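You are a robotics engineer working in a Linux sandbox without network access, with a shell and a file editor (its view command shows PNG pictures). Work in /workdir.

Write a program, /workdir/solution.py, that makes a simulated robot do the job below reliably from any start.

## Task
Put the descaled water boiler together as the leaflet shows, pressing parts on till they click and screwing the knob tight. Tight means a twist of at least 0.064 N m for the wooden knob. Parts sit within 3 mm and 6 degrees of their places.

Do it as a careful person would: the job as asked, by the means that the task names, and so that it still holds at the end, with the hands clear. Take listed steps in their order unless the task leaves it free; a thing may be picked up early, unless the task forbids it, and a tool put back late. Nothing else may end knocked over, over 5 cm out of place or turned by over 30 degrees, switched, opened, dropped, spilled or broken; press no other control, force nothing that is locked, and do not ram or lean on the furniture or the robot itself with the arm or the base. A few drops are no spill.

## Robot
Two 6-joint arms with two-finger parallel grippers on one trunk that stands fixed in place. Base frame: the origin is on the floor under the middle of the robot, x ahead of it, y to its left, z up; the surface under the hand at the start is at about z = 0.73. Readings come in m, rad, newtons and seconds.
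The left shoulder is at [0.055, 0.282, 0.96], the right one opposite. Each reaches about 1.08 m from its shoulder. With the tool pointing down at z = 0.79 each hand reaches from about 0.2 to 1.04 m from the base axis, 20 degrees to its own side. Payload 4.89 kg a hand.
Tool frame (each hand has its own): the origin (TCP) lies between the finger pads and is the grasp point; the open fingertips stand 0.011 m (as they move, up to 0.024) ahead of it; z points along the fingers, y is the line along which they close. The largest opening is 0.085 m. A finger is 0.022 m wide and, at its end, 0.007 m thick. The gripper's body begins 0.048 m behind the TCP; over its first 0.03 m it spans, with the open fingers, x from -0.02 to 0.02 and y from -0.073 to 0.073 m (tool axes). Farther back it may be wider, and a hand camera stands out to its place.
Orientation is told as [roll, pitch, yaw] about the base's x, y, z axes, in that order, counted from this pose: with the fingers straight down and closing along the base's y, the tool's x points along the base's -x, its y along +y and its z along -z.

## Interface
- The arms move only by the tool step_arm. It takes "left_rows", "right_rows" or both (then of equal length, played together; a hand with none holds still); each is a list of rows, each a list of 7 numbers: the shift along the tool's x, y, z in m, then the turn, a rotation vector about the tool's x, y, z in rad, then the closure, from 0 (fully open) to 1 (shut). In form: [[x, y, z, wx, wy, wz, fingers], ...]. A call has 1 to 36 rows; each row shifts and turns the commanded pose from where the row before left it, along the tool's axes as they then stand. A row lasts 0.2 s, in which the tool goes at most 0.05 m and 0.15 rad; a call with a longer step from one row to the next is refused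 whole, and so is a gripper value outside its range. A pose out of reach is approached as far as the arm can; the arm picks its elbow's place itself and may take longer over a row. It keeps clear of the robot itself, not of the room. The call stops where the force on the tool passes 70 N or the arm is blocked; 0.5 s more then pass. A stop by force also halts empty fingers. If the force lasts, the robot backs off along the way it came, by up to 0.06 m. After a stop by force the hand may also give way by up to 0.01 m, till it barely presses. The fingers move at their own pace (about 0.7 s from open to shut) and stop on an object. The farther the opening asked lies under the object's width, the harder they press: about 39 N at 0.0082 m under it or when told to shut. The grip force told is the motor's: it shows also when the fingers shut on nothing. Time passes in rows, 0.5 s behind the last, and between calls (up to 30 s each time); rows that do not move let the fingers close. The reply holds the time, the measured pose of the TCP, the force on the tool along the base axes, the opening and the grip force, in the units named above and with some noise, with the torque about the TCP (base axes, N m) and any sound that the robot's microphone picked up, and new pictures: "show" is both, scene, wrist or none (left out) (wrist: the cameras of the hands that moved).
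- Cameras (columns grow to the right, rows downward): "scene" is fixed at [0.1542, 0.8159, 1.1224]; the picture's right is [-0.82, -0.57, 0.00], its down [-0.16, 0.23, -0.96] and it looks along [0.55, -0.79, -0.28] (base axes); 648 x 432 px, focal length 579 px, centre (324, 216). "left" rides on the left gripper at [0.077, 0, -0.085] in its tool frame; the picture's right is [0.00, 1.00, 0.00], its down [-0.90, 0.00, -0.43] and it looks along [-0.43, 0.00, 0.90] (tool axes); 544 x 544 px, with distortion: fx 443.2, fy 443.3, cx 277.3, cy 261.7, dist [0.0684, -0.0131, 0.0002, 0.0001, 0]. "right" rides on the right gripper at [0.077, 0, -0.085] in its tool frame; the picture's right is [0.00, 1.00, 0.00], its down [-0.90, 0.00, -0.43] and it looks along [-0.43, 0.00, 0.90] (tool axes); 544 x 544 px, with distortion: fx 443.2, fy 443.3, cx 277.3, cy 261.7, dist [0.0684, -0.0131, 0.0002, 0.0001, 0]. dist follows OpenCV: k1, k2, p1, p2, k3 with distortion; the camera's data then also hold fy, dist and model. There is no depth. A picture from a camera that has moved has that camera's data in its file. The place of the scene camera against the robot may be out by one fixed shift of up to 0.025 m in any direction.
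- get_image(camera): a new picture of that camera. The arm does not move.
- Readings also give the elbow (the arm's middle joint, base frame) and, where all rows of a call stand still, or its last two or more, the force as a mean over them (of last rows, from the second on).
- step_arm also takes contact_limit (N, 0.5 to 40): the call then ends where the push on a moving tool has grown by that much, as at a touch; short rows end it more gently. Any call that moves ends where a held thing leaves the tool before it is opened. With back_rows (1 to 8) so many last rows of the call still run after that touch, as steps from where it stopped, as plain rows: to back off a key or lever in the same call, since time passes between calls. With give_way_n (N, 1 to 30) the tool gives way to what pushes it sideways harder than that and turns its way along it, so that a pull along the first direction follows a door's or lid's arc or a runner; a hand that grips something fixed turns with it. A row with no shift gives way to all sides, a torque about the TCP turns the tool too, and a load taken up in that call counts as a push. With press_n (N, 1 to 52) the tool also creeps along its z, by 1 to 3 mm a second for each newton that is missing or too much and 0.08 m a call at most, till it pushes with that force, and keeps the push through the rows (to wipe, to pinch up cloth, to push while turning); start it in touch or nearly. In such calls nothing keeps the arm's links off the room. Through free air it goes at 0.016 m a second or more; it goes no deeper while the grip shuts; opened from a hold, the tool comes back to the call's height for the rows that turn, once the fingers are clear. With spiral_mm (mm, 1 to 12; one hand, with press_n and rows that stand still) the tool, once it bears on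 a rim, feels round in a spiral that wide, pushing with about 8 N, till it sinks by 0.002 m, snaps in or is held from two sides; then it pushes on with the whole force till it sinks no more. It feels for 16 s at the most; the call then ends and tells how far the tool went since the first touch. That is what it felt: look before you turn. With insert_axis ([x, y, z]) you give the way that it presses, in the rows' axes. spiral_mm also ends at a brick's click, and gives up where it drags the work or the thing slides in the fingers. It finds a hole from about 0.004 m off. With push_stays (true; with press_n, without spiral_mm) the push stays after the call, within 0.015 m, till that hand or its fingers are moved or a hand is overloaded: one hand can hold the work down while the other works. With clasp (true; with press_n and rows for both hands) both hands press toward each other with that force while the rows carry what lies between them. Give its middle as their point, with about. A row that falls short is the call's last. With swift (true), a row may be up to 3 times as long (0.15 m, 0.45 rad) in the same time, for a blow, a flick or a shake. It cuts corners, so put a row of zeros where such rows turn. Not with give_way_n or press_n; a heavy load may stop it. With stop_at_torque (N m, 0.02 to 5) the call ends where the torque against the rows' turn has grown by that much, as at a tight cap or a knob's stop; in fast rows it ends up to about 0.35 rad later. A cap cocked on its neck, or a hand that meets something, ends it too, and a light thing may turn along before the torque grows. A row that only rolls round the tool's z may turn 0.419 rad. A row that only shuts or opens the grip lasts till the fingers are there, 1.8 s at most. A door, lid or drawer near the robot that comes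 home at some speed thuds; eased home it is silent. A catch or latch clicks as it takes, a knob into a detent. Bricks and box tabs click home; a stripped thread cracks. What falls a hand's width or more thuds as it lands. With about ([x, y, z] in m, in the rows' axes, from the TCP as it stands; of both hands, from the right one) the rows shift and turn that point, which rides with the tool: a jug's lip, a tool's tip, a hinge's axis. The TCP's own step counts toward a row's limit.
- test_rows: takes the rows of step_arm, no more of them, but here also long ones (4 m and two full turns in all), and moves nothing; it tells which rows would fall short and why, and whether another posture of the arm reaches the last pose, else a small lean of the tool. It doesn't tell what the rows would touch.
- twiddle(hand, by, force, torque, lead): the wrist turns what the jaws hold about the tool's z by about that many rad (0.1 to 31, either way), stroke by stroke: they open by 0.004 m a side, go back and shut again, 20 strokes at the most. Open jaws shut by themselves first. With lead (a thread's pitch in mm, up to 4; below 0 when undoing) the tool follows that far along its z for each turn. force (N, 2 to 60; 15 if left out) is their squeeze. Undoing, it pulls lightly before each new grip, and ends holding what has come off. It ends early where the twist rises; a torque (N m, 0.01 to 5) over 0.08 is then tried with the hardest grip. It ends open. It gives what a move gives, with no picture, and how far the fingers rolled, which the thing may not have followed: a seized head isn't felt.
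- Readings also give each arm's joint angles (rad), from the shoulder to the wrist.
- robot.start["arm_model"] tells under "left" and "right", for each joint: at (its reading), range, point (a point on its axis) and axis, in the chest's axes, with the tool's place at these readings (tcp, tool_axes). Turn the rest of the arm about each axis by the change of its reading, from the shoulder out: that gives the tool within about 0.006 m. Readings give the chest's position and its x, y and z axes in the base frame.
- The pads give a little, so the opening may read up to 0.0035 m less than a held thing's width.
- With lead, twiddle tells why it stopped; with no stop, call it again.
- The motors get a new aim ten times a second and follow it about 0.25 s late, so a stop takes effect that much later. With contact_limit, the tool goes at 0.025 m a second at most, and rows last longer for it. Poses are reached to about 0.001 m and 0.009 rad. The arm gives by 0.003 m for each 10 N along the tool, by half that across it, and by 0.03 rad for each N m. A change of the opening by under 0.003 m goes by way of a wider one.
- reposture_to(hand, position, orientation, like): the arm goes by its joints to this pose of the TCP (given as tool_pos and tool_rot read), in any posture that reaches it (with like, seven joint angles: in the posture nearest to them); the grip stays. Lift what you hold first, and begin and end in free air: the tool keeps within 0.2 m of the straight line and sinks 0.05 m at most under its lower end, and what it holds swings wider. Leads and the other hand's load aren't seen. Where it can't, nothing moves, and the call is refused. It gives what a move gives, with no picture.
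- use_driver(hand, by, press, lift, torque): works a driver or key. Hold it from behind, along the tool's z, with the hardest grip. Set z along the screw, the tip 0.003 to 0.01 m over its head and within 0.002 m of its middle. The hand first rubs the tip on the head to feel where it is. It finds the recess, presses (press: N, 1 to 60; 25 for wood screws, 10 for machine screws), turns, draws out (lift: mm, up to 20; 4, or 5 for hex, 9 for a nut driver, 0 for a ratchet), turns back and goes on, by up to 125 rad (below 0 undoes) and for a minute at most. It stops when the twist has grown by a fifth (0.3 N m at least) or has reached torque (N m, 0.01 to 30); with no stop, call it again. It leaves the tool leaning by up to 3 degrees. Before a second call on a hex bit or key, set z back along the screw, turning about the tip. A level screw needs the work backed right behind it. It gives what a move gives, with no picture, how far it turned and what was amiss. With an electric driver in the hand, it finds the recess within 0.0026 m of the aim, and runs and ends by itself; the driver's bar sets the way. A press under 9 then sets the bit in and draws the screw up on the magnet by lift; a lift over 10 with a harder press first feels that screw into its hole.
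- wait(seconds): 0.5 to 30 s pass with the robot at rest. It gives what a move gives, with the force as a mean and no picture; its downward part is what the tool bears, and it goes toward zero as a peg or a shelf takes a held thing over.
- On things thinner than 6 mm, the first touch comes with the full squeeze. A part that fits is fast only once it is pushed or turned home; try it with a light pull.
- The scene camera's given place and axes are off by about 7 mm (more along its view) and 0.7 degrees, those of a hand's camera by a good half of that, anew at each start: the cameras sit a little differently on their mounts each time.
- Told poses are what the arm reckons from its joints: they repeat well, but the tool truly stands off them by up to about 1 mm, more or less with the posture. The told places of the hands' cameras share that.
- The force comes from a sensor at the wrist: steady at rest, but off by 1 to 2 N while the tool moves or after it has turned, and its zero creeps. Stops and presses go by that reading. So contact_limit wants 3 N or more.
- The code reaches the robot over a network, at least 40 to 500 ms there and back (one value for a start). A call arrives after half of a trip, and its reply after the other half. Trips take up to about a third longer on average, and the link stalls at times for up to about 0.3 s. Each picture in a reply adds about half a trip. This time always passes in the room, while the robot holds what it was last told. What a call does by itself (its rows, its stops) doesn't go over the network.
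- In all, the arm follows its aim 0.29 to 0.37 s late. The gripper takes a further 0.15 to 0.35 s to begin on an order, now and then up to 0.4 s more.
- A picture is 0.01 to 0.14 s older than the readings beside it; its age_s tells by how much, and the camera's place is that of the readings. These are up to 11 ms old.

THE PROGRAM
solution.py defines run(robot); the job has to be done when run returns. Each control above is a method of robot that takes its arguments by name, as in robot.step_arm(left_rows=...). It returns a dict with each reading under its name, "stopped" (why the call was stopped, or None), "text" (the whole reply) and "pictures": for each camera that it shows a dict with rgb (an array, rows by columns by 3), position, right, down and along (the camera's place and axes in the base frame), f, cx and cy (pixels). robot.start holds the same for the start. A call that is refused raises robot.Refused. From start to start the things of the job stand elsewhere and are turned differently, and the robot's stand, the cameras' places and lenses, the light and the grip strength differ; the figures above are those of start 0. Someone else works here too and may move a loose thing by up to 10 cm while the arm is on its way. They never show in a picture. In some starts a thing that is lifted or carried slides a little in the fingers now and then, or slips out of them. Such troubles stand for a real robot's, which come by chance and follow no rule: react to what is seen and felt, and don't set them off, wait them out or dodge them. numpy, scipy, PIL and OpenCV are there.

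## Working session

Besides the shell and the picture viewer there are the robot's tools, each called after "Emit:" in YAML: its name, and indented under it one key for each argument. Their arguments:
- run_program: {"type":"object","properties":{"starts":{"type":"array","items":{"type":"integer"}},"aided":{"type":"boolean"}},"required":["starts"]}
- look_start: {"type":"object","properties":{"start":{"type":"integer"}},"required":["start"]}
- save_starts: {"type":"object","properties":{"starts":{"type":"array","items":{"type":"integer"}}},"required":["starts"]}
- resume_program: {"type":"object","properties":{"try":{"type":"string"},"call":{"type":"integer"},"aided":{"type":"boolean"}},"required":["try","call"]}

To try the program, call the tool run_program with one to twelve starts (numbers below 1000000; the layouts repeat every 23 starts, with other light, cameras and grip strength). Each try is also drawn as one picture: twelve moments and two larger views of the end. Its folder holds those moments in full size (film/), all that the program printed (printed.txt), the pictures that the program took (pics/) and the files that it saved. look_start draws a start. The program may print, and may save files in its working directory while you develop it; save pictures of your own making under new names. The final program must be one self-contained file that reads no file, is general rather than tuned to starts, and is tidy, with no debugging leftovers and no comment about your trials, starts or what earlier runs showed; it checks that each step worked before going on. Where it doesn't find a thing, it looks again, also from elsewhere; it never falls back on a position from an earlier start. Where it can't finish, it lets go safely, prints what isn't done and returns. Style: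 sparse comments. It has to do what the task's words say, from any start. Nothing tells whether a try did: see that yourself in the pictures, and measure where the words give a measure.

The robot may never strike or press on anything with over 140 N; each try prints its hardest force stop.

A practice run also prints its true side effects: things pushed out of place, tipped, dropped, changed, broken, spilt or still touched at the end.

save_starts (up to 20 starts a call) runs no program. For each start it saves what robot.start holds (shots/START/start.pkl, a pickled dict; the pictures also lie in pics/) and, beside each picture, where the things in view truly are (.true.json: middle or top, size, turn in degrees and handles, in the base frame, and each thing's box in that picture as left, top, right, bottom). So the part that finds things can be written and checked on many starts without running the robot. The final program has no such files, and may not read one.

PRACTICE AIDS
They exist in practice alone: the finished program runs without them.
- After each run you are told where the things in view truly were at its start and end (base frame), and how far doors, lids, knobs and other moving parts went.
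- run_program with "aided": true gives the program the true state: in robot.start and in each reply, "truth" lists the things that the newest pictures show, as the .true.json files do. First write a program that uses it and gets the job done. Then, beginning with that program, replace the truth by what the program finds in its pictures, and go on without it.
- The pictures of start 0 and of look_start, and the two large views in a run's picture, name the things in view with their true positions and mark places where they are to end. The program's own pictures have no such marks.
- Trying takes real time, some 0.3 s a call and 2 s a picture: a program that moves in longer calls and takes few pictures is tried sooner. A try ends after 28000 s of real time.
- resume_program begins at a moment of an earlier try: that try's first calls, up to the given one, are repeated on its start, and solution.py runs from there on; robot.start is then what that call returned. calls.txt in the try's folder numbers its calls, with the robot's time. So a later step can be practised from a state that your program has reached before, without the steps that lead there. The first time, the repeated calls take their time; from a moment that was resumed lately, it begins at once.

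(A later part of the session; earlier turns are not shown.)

```bash
cd /workdir && wc -l src/*.py dev/rec.py solution.py && cat build.sh && ls && ls tries 2>/dev/null | tail -20
```

```text
    97 src/a_base.py
   172 src/b_shape.py
   139 src/c_parts.py
   134 src/d_view.py
   269 src/e_fit.py
   138 src/f_hand.py
    87 src/g_room.py
   142 src/h_grip.py
   241 src/i_bench.py
   392 src/j_job.py
    63 dev/rec.py
  1874 solution.py
  3748 total
#!/bin/bash
cd /workdir; cat src/*.py "$@" > solution.py
build.sh
dev
lg
pics
res.sh
runs
shots
solution.py
src
start0
tools
v
```

```bash
cd /workdir && cat src/a_base.py src/b_shape.py src/c_parts.py src/d_view.py
```

```text
"""Puts the water boiler together: filter, steam tube, handle, switch cover, lamp lens, lid, knob."""
import contextlib
import functools
import itertools

import cv2
import numpy as np
from scipy import ndimage
from scipy.spatial import ConvexHull, cKDTree
from scipy.spatial.transform import Rotation

MM = 1e-3
DEG = np.pi / 180
X, Y, Z = np.eye(3)
DOWN = np.diag([-1.0, 1.0, -1.0])
TABLE = 0.73
BOARD_TOP = TABLE + 8 * MM
WIDE = 0.085


class Trouble(Exception):
    """A step did not work out; it can be tried again."""


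class Lost(Exception):
    """The job cannot be finished."""


# ---------------------------------------------------------------- poses

def unit(v):
    v = np.asarray(v, float)
    return v / np.maximum(np.linalg.norm(v, axis=-1, keepdims=True), 1e-12)


def norm(v):
    return np.linalg.norm(v, axis=-1)


def wrap(a):
    return (a + np.pi) % (2 * np.pi) - np.pi


def rot(vec):
    return cv2.Rodrigues(np.asarray(vec, float))[0]


def rotvec(R):
    return Rotation.from_matrix(R[:3, :3]).as_rotvec()


def pose(p=(0, 0, 0), R=None):
    T = np.eye(4)
    T[:3, 3] = p
    if R is not None:
        T[:3, :3] = R
    return T


def inv(T):
    return pose(-T[:3, :3].T @ T[:3, 3], T[:3, :3].T)


def apply(T, pts):
    return np.asarray(pts, float) @ T[:3, :3].T + T[:3, 3]


def shifted(T, d):
    return pose(T[:3, 3] + d, T[:3, :3])


def turned(T, vec, about):
    R = rot(vec)
    return pose(R @ (T[:3, 3] - about) + about, R @ T[:3, :3])


def frame(z, y):
    z = unit(z)
    y = unit(y - z * np.dot(y, z))
    return np.column_stack([np.cross(y, z), y, z])


def swing(a, b):
    """The shortest turn that takes direction a to b, as a rotation vector."""
    a, b = unit(a), unit(b)
    axis = np.cross(a, b)
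    if norm(axis) < 1e-9 and a @ b < 0:
        return np.pi * unit(np.cross(a, X if abs(a[0]) < 0.9 else Y))
    return unit(axis) * np.arctan2(norm(axis), a @ b)


def heading(v):
    return np.arctan2(v[1], v[0])


def level(a):
    return np.array([np.cos(a), np.sin(a), 0.0])


# ---------------------------------------------------------------- shapes (given in mm)

def box(xs, ys, zs):
    return np.array(list(itertools.product(xs, ys, zs)), float)


def slab(xz, half):
    return np.array([(x, y, z) for x, z in xz for y in (-half, half)], float)


def rectangle(xs, ys, z):
    return [(xs[0], ys[0], z), (xs[1], ys[0], z), (xs[1], ys[1], z), (xs[0], ys[1], z), (xs[0], ys[0], z)]


def dotted(a, b, gap):
    n = max(1, int(round(norm(b - a) / gap)))
    return a + np.outer((np.arange(n) + 0.5) / n, b - a), np.tile(unit(b - a), (n, 1))


def ring(x, r, z, gap):
    a = np.linspace(0, 2 * np.pi, int(np.clip(2 * np.pi * r / gap, 12, 140)), endpoint=False)
    return (np.column_stack([x + r * np.cos(a), r * np.sin(a), z + 0 * a]),
            np.column_stack([-np.sin(a), np.cos(a), 0 * a]))


def skin(blocks, gap):
    """Points about gap apart all over the blocks, in metres."""
    pts = []
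    for block in blocks:
        for a, b, c in block[ConvexHull(block).simplices]:
            n = int(2 * norm([b - a, c - a, c - b]).max() / gap) + 1
            i, j = np.triu_indices(n + 1)
            pts.append(a + np.outer(i, b - a) / n + np.outer(n - j, c - a) / n)
    pts = np.vstack([*blocks, *pts])
    return pts[np.unique(np.rint(pts / gap), axis=0, return_index=True)[1]] * MM


class Shape:
    """Convex blocks and turned profiles (x of the axis, [(r, z), ...]), plus drawn lines, rings and wire hoops."""

    def __init__(self, blocks=(), lathes=(), lines=(), rings=(), hoops=(), plain=(), gap=1.2, smooth=False):
        self.gap = gap * MM
        self.hoops = [(*ring(0, r * MM, z * MM, self.gap), wire * MM) for r, z, wire in hoops]
        self.blocks = [np.asarray(b, float) * MM for b in (*blocks, *plain)]
        self.lathes = [(x * MM, np.asarray(p, float) * MM) for x, p in lathes]
        hulls = [ConvexHull(b) for b in self.blocks]
        self.planes = [np.unique(h.equations.round(7), axis=0) for h in hulls]
        edges = [np.zeros((2, 0, 3))] + [self.creases(h) for h in hulls[:len(blocks)]]
        for line in lines:
            line = np.asarray(line, float) * MM
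            edges += [dotted(a, b, self.gap) for a, b in zip(line, line[1:])]
        edges += [ring(x * MM, r * MM, z * MM, self.gap) for x, r, z in rings]
        self.points = np.vstack([e[0] for e in edges])
        self.tangents = np.vstack([e[1] for e in edges])
        self.bends = [(*ring(x * MM, b[0] * MM, b[1] * MM, self.gap), np.subtract(b, a), np.subtract(c, b))
                      for x, p in lathes for a, b, c in zip(p, p[1:], p[2:]) if smooth and (x, *b) not in rings]
        self.pieces = list(self.blocks)
        for x, profile in self.lathes:
            for a, b in zip(profile, profile[1:]):
                if a[1] != b[1]:
                    self.pieces.append(np.vstack([ring(x, *a, 3 * MM)[0], ring(x, *b, 3 * MM)[0]]))
        self.corners = np.vstack(self.pieces)
        self.middle = (self.corners.min(0) + self.corners.max(0)) / 2

    def creases(self, hull):
        found = []
        for i, neighbours in enumerate(hull.neighbors):
            for k, j in enumerate(neighbours):
                if j > i and hull.equations[i, :3] @ hull.equations[j, :3] < 0.94:
                    found.append(dotted(*hull.points[np.delete(hull.simplices[i], k)], self.gap))
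        pts, tans = np.vstack([f[0] for f in found]), np.vstack([f[1] for f in found])
        u = unit(np.cross(tans, [0.31, 0.53, 0.79]))
        v = np.cross(tans, u)
        filled = sum(self.contains(pts + 0.2 * MM * (np.cos(a) * u + np.sin(a) * v)).astype(int)
                     for a in np.arange(24) * np.pi / 12)
        sharp = (abs(filled - 12) > 1) & (filled < 23)
        return pts[sharp], tans[sharp]

    def contains(self, pts):
        inside = np.zeros(len(pts), bool)
        for planes in self.planes:
            inside |= (pts @ planes[:, :3].T + planes[:, 3] < 1e-7).all(1)
        for x, profile in self.lathes:
            r, z = np.hypot(pts[:, 0] - x, pts[:, 1]), pts[:, 2]
            odd = np.zeros(len(pts), bool)
            for (r0, z0), (r1, z1) in zip(profile, np.roll(profile, -1, 0)):
                if z0 != z1:
                    odd ^= ((z0 > z) != (z1 > z)) & (r < r0 + (z - z0) * (r1 - r0) / (z1 - z0))
            inside |= odd
        return inside

    def meets(self, pts):
        return self.contains(pts[((pts > self.corners.min(0)) & (pts < self.corners.max(0))).all(1)]).any()

    def hides(self, pts, eye):
        ray = unit(eye - pts)
        start = pts + 0.3 * MM * ray
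        reach = norm(eye - pts)
        hidden = np.zeros(len(pts), bool)
        with np.errstate(divide="ignore", invalid="ignore"):
            for planes in self.planes:
                rate = ray @ planes[:, :3].T
                t = -(start @ planes[:, :3].T + planes[:, 3] + 0.02 * MM) / rate
                enter = np.where(rate < 0, t, 0).max(1)
                hidden |= (np.maximum(enter, 0) < np.where(rate >= 0, t, np.inf).min(1)) & (enter < reach)
            for x, profile in self.lathes:
                q = start - x * X
                for (r0, z0), (r1, z1) in zip(profile, profile[1:]):
                    if z0 == z1:
                        t = (z0 - q[:, 2]) / ray[:, 2]
                        r = norm(q[:, :2] + t[:, None] * ray[:, :2])
                        hidden |= (t > 0) & (t < reach) & (r >= min(r0, r1)) & (r < max(r0, r1))
                        continue
                    slope = (r1 - r0) / (z1 - z0)
                    r, dr = r0 - 0.03 * MM + slope * (q[:, 2] - z0), slope * ray[:, 2]
                    a = (ray[:, :2] ** 2).sum(1) - dr ** 2
                    b = (q[:, :2] * ray[:, :2]).sum(1) - r * dr
                    root = np.sqrt(b * b - a * ((q[:, :2] ** 2).sum(1) - r * r))
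                    for t in ((-b - root) / a, (-b + root) / a):
                        z = q[:, 2] + t * ray[:, 2]
                        hidden |= (t > 0) & (t < reach) & (z > min(z0, z1)) & (z < max(z0, z1))
        return hidden

    def outline(self, eye):
        """Points and directions of the edges seen from eye, in the shape's own frame."""
        pts, tans = [self.points], [self.tangents]
        for p, t, wire in self.hoops:
            across = wire * unit(np.cross(t, eye - p))
            pts += [p + across, p - across]
            tans += [t, t]
        for p, t, *faces in self.bends:
            before, after = (((dz * np.cross(t, Z) - dr * Z) * (eye - p)).sum(1) for dr, dz in faces)
            pts.append(p[before * after < 0])
            tans.append(t[before * after < 0])
        for x, profile in self.lathes:
            e = eye - x * X
            for (r0, z0), (r1, z1) in zip(profile, profile[1:]):
                if z1 - z0 < 2 * MM:
                    continue
                cosine = (r0 + (r1 - r0) / (z1 - z0) * (e[2] - z0)) / max(norm(e[:2]), 1e-9)
                if abs(cosine) < 1:
                    for sign in (-1, 1):
                        out = level(heading(e) + sign * np.arccos(cosine))
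                        p, t = dotted(x * X + r0 * out + z0 * Z, x * X + r1 * out + z1 * Z,
                                      max(self.gap, (z1 - z0) / 40))
                        pts.append(p)
                        tans.append(t)
        pts, tans = np.vstack(pts), np.vstack(tans)
        seen = ~self.hides(pts, eye) & (abs((unit(eye - pts) * tans).sum(1)) < 0.97)
        return pts[seen], tans[seen]


class Group:
    """Several placed shapes taken as one."""

    def __init__(self, members):
        self.members = members
        self.pieces = [apply(T, piece) for shape, T in members for piece in shape.pieces]
        self.corners = np.vstack(self.pieces)
        self.middle = members[0][0].middle

    def hides(self, pts, eye):
        return np.any([shape.hides(apply(inv(T), pts), apply(inv(T), eye)) for shape, T in self.members], 0)

    def outline(self, eye):
        outlines = [(T, *shape.outline(apply(inv(T), eye))) for shape, T in self.members]
        pts = np.vstack([apply(T, p) for T, p, _ in outlines])
        tans = np.vstack([t @ T[:3, :3].T for T, _, t in outlines])
        seen = ~self.hides(pts, eye)
        return pts[seen], tans[seen]


def body_shape():
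    blocks = [box((54, 81.8), (-10.7, 10.7), (104.5, 122)), box((61, 81.8), (-10.7, 10.7), (9, 30))]
    lines = [rectangle((67.55, 76.45), (-6.4, 6.4), z) for z in (30, 122)]
    lines.append([(-49, 21.5, 139.2), (-79.2, 0, 139.2), (-49, -21.5, 139.2)])
    for s in (-1, 1):
        blocks.append(box((-47.8, -34.1), (13.9 * s, 22.5 * s), (58, 107.8)))
        lines += [[(x, 13.9 * s, 60), (x, 13.9 * s, 106)] for x in (-41.3, -37.3)]
    return Shape(blocks, [(0, WALL)], lines, [(0, 61.2, 22.5), (30, 2.6, 35.2)], [RIM],
                 [[(-78, 0, 138.5), (-52, 19, 138.5), (-52, -19, 138.5), (-56, 0, 105)]], gap=1.5)


def filter_shape():
    plate = [(x, s * y, z) for x in (-1.75, 1.75) for s in (-1, 1) for y, z in ((18, 65.6), (18, 2.2), (15.8, 0))]
    mesh = [[(x, y, z) for y, z, _ in rectangle((-14.1, 14.1), (6.6, 46.9), 0)] for x in (-1.75, 1.75)]
    return Shape([plate, box((1.75, 20), (-7, 7), (49.7, 62))], lines=mesh)


def handle_shape():
    sides = [[(61, 122.2), (61, 140), (119.2, 140), (119.2, 122.2)],
             [(119.2, 140), (127.1, 140), (134.9, 132.5), (138.8, 117.5), (119.2, 110)],
             [(138.8, 117.5), (119.2, 110), (135.8, 54.5), (118.4, 62)],
             [(135.8, 54.5), (118.4, 62), (116.9, 30.2), (105.5, 44.7)],
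             [(116.9, 30.2), (105.5, 44.7), (66.7, 30.2), (66.7, 44.7)]]
    pegs = [box((68.1, 75.9), (-5.8, 5.8), zs) for zs in ((107.6, 122.2), (13.2, 30.2))]
    return Shape([slab(s, 12) for s in sides] + pegs, lines=[rectangle((93.7, 116.3), (-6.3, 6.3), 140)],
                 rings=[(75.7, 4, 140)], gap=1.5)


def turned_shape(profile, rings, gap=1.2):
    return Shape(lathes=[(0, [(0, 0), *profile, (0, profile[-1][1])])], rings=[(0, r, z) for r, z in rings],
                 gap=gap, smooth=True)


def board_shape(holders, **marks):
    return Shape([box((-135, 135), (-145, 145), (0, 8)), *holders], gap=3, **marks)


def finger_tip(gap):
    """How far the fingertips stand ahead of the TCP at this opening."""
    return np.sqrt(0.05715 ** 2 - (gap / 2 - 0.0049) ** 2) - 0.0326


def pad_shape(gap):
    z, lines, plain = finger_tip(gap) / MM + 0.15, [], []
    for s in (-1, 1):
        inner, seam, outer = (s * (gap / MM / 2 + d) for d in (-0.05, 1.5, 6.55))
        lines += [[(11, seam, z - 4), (11, seam, z - 37.4), (11, outer, z - 37.4), (11, outer, z - 4)],
                  [(7, inner, z), (-7, inner, z)], [(-11, inner, z - 4), (-11, inner, z - 37.4)],
                  [(9.6, inner, z - 1.4), (9.6, outer, z - 1.4)]]
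        plain.append(box((-11, 11), (inner, outer), (z - 37.4, z - 4)))
    return Shape(lines=lines, plain=plain, gap=0.9)


def finger_blocks(gap):
    y, z = gap / MM / 2, finger_tip(gap) / MM
    link = [(x, v, w) for half, v, w in ((14, y + 1, z - 36), (14, y + 33, z - 41), (20, 8, -70), (14, 64 + y / 4, -72))
            for x in (-half, half)]
    finger = [box((-11, 11), (y, y + 6.8), (z - 38, z)), box((-8, 8), (y + 6, y + 13), (z - 38, z - 6.5)), np.array(link)]
    return finger + [block * (1, -1, 1) for block in finger]


def palm_blocks():
    barrel = np.vstack([ring(0, 40, z, 10)[0] for z in (-102, -200)])
    camera = slab([(63, -95), (89, -84), (99, -105), (75, -116), (30, -135)], 16)
    return [box((-20, 20), (-38, 38), (-102, -48)), box((-20, 20), (-75, 75), (-93, -70)),
            box((-56, -30), (-20, 20), (-120, -83)), barrel, camera]


class Side:
    """A place to grip a part: its middle, the closing line, the width, and the half sizes of the bearing patch."""

    def __init__(self, middle, across, width, half, up=Z, cost=0):
        self.T, self.width, self.cost = pose(np.array(middle) * MM, frame(up, across)), width * MM, cost
        xs, zs = (np.linspace(-h, h, min(2 * int(h) + 1, 15)) for h in half)
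        self.patch = box(xs, [0], zs) * MM


class Kind:
    """A part, in mm and degrees.

    seat: its place in the body's frame; it meets that place entry higher up, coming in from aside.
    spins: how many turns about its z look alike; rests: the sides it can lie on, handiest first.
    floor, lean: the lowest level of the fingers and the greatest lean of the tool while it goes on.
    press: where the fingertips press it home; slack: how high over its seat it may be let go.
    drop: how far the fingers may reach under it when it is laid down.
    tint: log(red / green), log(blue / green), their leeway, and whether it is lighter or darker than its ground.
    """

    def __init__(self, name, shape, seat, entry, spins, rests, sides, floor, lean, tint, press, slack=0, aside=0, drop=-1):
        self.name, self.shape, self.seat = name, shape, pose(np.array(seat) * MM)
        self.spins = [pose(R=rot(Z * 2 * np.pi * i / spins)) for i in range(spins)]
        self.round = spins > 2
        self.rests, self.sides, self.tint = unit(rests), sides, tint
        self.entry, self.aside, self.floor, self.lean = entry * MM, aside * MM, floor * MM, lean * DEG
        self.press, self.slack, self.drop = np.array(press) * MM, slack * MM, drop * MM
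        self.size = np.median(np.ptp(shape.corners, axis=0))


WALL = [(0, 12), (63.6, 12), (63.6, 22.5), (61.1, 22.5), (54.5, 127), (53, 128.9), (51.5, 128), (59, 24), (0, 24)]
RIM = (51.4, 138.1, 2.3)
BODY = body_shape()
ROUND = Shape(lathes=[(0, WALL)], rings=[(0, 61.2, 22.5)], hoops=[RIM], gap=1.5)
BULK = Shape(lathes=[(0, [(0, 0), (64, 0), (64, 23), (61, 23), (58, 70), (55, 141), (0, 141)])],
             plain=[block / MM for block in BODY.blocks])
LID_BOARD = board_shape([box((-96, -44), (-9, 9), (8, 28))], lines=[rectangle((-88.6, -51.4), (-2.4, 2.4), 28)],
                        plain=[box((-74.5, -65.5), (-93.5, -84.5), (8, 26))])
HANDLE_BOARD = board_shape([box((-83, -57), (-88, -52), (8, 16)), box((39, 61), (-81, -59), (8, 16))],
                           lines=[rectangle((-76.3, -63.7), (-81.3, -58.7), 16)])
PEG = np.array([-70, -89, 8]) * MM

FILTER = Kind("scale filter", filter_shape(), seat=(-39.3, 0, 62), entry=46, spins=1,
              rests=[(0.93, 0, -0.36), -X, (0.52, 0.85, 0), (0.52, -0.85, 0)],
              sides=[Side((0, 0, 55), Y, 36, (0, 10)), Side((13, 0, 56), Y, 14, (6, 5), cost=0.3),
                     Side((0, 0, 32.8), Z, 65.6, (15, 0), X, 0.5)],
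              floor=44, lean=50, tint=(-0.45, 0.38, 0.25, 0), press=(5.3, 0, 65.6), slack=38, drop=6)
TUBE = Kind("steam tube", turned_shape([(6.8, 0), (6.8, 103)], [(6.8, 0), (6.8, 103), (4.2, 103)]),
            seat=(30, 0, 23), entry=13, spins=24, rests=[-Z, X], sides=[Side((0, 0, 94), Y, 13.6, (0, 8))],
            floor=84, lean=5, tint=(0, -0.08, 0.16, 1), press=(0, 0, 103))
HANDLE = Kind("handle", handle_shape(), seat=(0, 0, 0), entry=18, aside=28, spins=1, rests=[Y, -Y],
              sides=[Side((127.8, 0, 82), X, 19.5, (11, 11), (0.03, 0, 1)), Side((98, 0, 131.1), Z, 17.8, (11, 11), X, 1)],
              floor=40, lean=50, tint=(-0.03, 0, 0.25, -1), press=(72, 0, 140))
COVER = Kind("switch cover", Shape([box((-13, 13), (-7.9, 7.9), (9.5, 18.5)), box((-10.8, 10.8), (-5.6, 5.6), (0.2, 9.5))]),
             seat=(105, 0, 131), entry=9, spins=2, rests=[-Z, Y, X, Z],
             sides=[Side((0, 0, 14), Y, 16.8, (12, 4)), Side((0, 0, 14), X, 26.4, (7, 4), cost=0.2)],
             floor=7, lean=60, tint=(-0.03, 0, 0.16, 1), press=(0, 0, 19), slack=3.5)
LENS = Kind("lamp lens", turned_shape([(3, 0), (3.5, 1), (3.5, 8), (6.6, 8), (6.6, 17.8), (5, 19.1), (2.5, 20)],
                                      [(3, 0), (6.6, 8)], 1),
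            seat=(75.7, 0, 132), entry=8, spins=24, rests=[-Z, X, Z], sides=[Side((0, 0, 13.2), Y, 14, (0, 4))],
            floor=6, lean=60, tint=(0.8, -0.95, 0.45, 0), press=(0, 0, 20), slack=3.5)
LID = Kind("lid", turned_shape([(47, 0), (47, 7), (53.7, 7), (53.7, 11.2), (35, 17), (13.9, 18), (13.9, 28), (2.5, 28),
                                (2.5, 36.6)], [(47, 0), (53.7, 7), (53.7, 11.2), (13.9, 18), (13.9, 28), (2.5, 36.6)]),
           seat=(0, 0, 133), entry=7, spins=24, rests=[-Z], sides=[Side((0, 0, 23), Y, 27.8, (0, 4))],
           floor=19, lean=5, tint=(-0.03, 0, 0.25, -1), press=(0, 0, 36.6))
KNOB = Kind("knob", turned_shape([(9.8, 0), (10, 2), (14.7, 10), (14.7, 21.5), (14.1, 22.6)], [(2.9, 0), (14.1, 22.6)]),
            seat=(0, 0, 161), entry=9, spins=24, rests=[-Z, X, Z], sides=[Side((0, 0, 15.7), Y, 29.6, (0, 5))],
            floor=8, lean=5, tint=(0.34, -0.52, 0.16, 0), press=(0, 0, 22.6))
KINDS = [FILTER, TUBE, HANDLE, COVER, LENS, LID, KNOB]


# ---------------------------------------------------------------- pictures

SLOPE_UNIT = np.float32(5e-5)


def sample(image, uv):
    flat = np.ascontiguousarray(uv, np.float32).reshape(-1, 2)
    padded = np.vstack([flat, np.zeros((-len(flat) % 512 or 512, 2), np.float32)]).reshape(-1, 512, 2)
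    out = cv2.remap(image, padded, None, cv2.INTER_LINEAR, borderMode=cv2.BORDER_REPLICATE)
    return out.reshape((-1,) + image.shape[2:])[:len(flat)].reshape(uv.shape[:-1] + image.shape[2:])


class Mount:
    """How a camera truly sits against its told place."""

    def __init__(self):
        self.offset = np.eye(4)


class View:
    def __init__(self, picture, mount):
        u, _, v = np.linalg.svd(np.column_stack([picture["right"], picture["down"], picture["along"]]))
        self.told = pose(picture["position"], u @ v)
        self.picture, self.mount = picture, mount
        self.focal = np.array([picture["f"], picture.get("fy", picture["f"])], float)
        self.centre = np.array([picture["cx"], picture["cy"]], float)
        self.dist = np.array(picture.get("dist", np.zeros(5)), float)
        self.rgb = np.asarray(picture["rgb"], np.uint8)
        self.size = np.array(self.rgb.shape[1::-1])
        self.free = np.ones(self.rgb.shape[:2], np.uint8)
        self.screens = []
        self._slopes, self._ridges = None, {}

    def between_fingers(self, tool, gap):
        fingers = Shape(plain=finger_blocks(gap))
        self.screens = [(fingers, tool)]
        self.free = 1 - cv2.dilate(self.silhouette(fingers, tool), np.ones((9, 9), np.uint8))

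    @property
    def T(self):
        return self.told @ self.mount.offset

    @property
    def eye(self):
        return self.T[:3, 3]

    @property
    def slopes(self):
        if self._slopes is None:
            log = np.log(cv2.GaussianBlur(self.rgb.astype(np.float32), (0, 0), 0.7) + 25)
            self._slopes = [np.int16(cv2.Sobel(log, cv2.CV_32F, dx, 1 - dx, scale=1 / 8) / SLOPE_UNIT) for dx in (1, 0)]
        return self._slopes

    def pixels(self, q):
        x, y = (q[..., i] / np.maximum(q[..., 2], 0.01) for i in (0, 1))
        k1, k2, p1, p2, k3 = self.dist
        r2 = np.minimum(x * x + y * y, 1.5)
        k = 1 + r2 * (k1 + r2 * (k2 + r2 * k3))
        return np.stack([x * k + 2 * p1 * x * y + p2 * (r2 + 2 * x * x),
                         y * k + 2 * p2 * x * y + p1 * (r2 + 2 * y * y)], -1) * self.focal + self.centre

    def project(self, pts):
        return self.pixels(apply(inv(self.T), pts))

    def rays(self, uv):
        K = np.array([[self.focal[0], 0, self.centre[0]], [0, self.focal[1], self.centre[1]], [0, 0, 1]])
        xy = cv2.undistortPoints(np.asarray(uv, float).reshape(-1, 1, 2), K, self.dist)[:, 0]
        return unit(np.column_stack([xy, np.ones(len(xy))]) @ self.T[:3, :3].T)

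    def on_level(self, uv, z):
        rays = self.rays(uv)
        return self.eye + rays * ((z - self.eye[2]) / np.minimum(rays[:, 2:], -1e-3))

    def shows(self, uv, margin=4):
        return ((uv > margin) & (uv < self.size - 1 - margin)).all(-1)

    def silhouette(self, shape, T):
        mask = np.zeros(self.rgb.shape[:2], np.uint8)
        for piece in shape.pieces:
            uv = np.clip(self.project(apply(T, piece)), -4000, 4000)
            cv2.fillConvexPoly(mask, cv2.convexHull(np.int32(uv * 8)), 1, shift=3)
        return mask

    def edges_of(self, shape, T, others=()):
        """The visible edge points of a placed shape: in its frame, in pixels, and their pixel normals."""
        pts, tans = shape.outline(apply(inv(T), self.eye))
        world = apply(T, pts)
        uv = self.project(world)
        seen = self.shows(uv)
        for other, place in (*self.screens, *others):
            if other is not shape:
                seen &= ~other.hides(apply(inv(place), world), apply(inv(place), self.eye))
        pts, uv = pts[seen], uv[seen]
        along = unit(self.project(apply(T, pts + 0.1 * MM * tans[seen])) - uv)
        return pts, uv, np.column_stack([-along[:, 1], along[:, 0]])

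    def contrast(self, uv, normals):
        gx, gy = (sample(g, uv) * SLOPE_UNIT for g in self.slopes)
        nx, ny = normals[..., :1], normals[..., 1:]
        return np.maximum(norm(gx * nx + gy * ny) - 0.5 * norm(gy * nx - gx * ny), 0)

    def find_edges(self, uv, normals, reach):
        """Offset along each normal to the likeliest edge in the picture, and how clear it is."""
        steps = np.arange(-np.ceil(reach) - 1, np.ceil(reach) + 1.1)
        along = np.column_stack([normals[:, 1], -normals[:, 0]])[:, None]
        line = uv[:, None] + steps[:, None] * normals[:, None]
        c = sum(self.contrast(line + s * along, normals[:, None]) for s in (-1, 0, 1)) / 3
        before, mid, after = c[:, :-2], c[:, 1:-1], c[:, 2:]
        clear = mid ** 2 / (mid ** 2 + 0.03 ** 2)
        merit = clear * mid ** 0.3 * np.exp(-(steps[1:-1] / reach) ** 2) * (mid >= before) * (mid > after)
        at = np.arange(len(uv)), merit.argmax(1)
        bend = np.minimum(before[at] - 2 * mid[at] + after[at], -1e-9)
        fine = np.clip(0.5 * (before[at] - after[at]) / bend, -0.5, 0.5)
        return steps[1:-1][at[1]] + fine, clear[at] * (merit[at] > 0)

    def ridges(self, slack):
        """For eight directions, how clear an edge runs within slack pixels of each pixel."""
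        if not self._ridges:
            (gx, gy), maps = (g * SLOPE_UNIT for g in self.slopes), []
            for a in np.arange(8) * np.pi / 8:
                nx, ny = np.float32(level(a)[:2])
                c = np.maximum(norm(gx * nx + gy * ny) - 0.5 * norm(gy * nx - gx * ny), 0)
                before, after = (np.roll(c, (round(s * ny), round(s * nx)), (0, 1)) for s in (-1, 1))
                maps.append(np.uint8(np.minimum(1000 * c, 255) * (c >= before) * (c >= after)))
            self._ridges[0] = np.array(maps)
        if slack not in self._ridges:
            disc = cv2.getStructuringElement(cv2.MORPH_ELLIPSE, (2 * slack + 1,) * 2)
            clear = np.uint8(255 - 255 / (1 + (np.arange(256) / (20 + 8 * slack)) ** 2))
            maps = np.array([cv2.GaussianBlur(clear[cv2.dilate(m, disc)], (0, 0), 0.5 * slack) for m in self._ridges[0]])
            maps[:, [0, -1]] = maps[:, :, [0, -1]] = 60
            self._ridges = {0: self._ridges[0], **dict(list(self._ridges.items())[-1:]), slack: maps}
        return self._ridges[slack]
```

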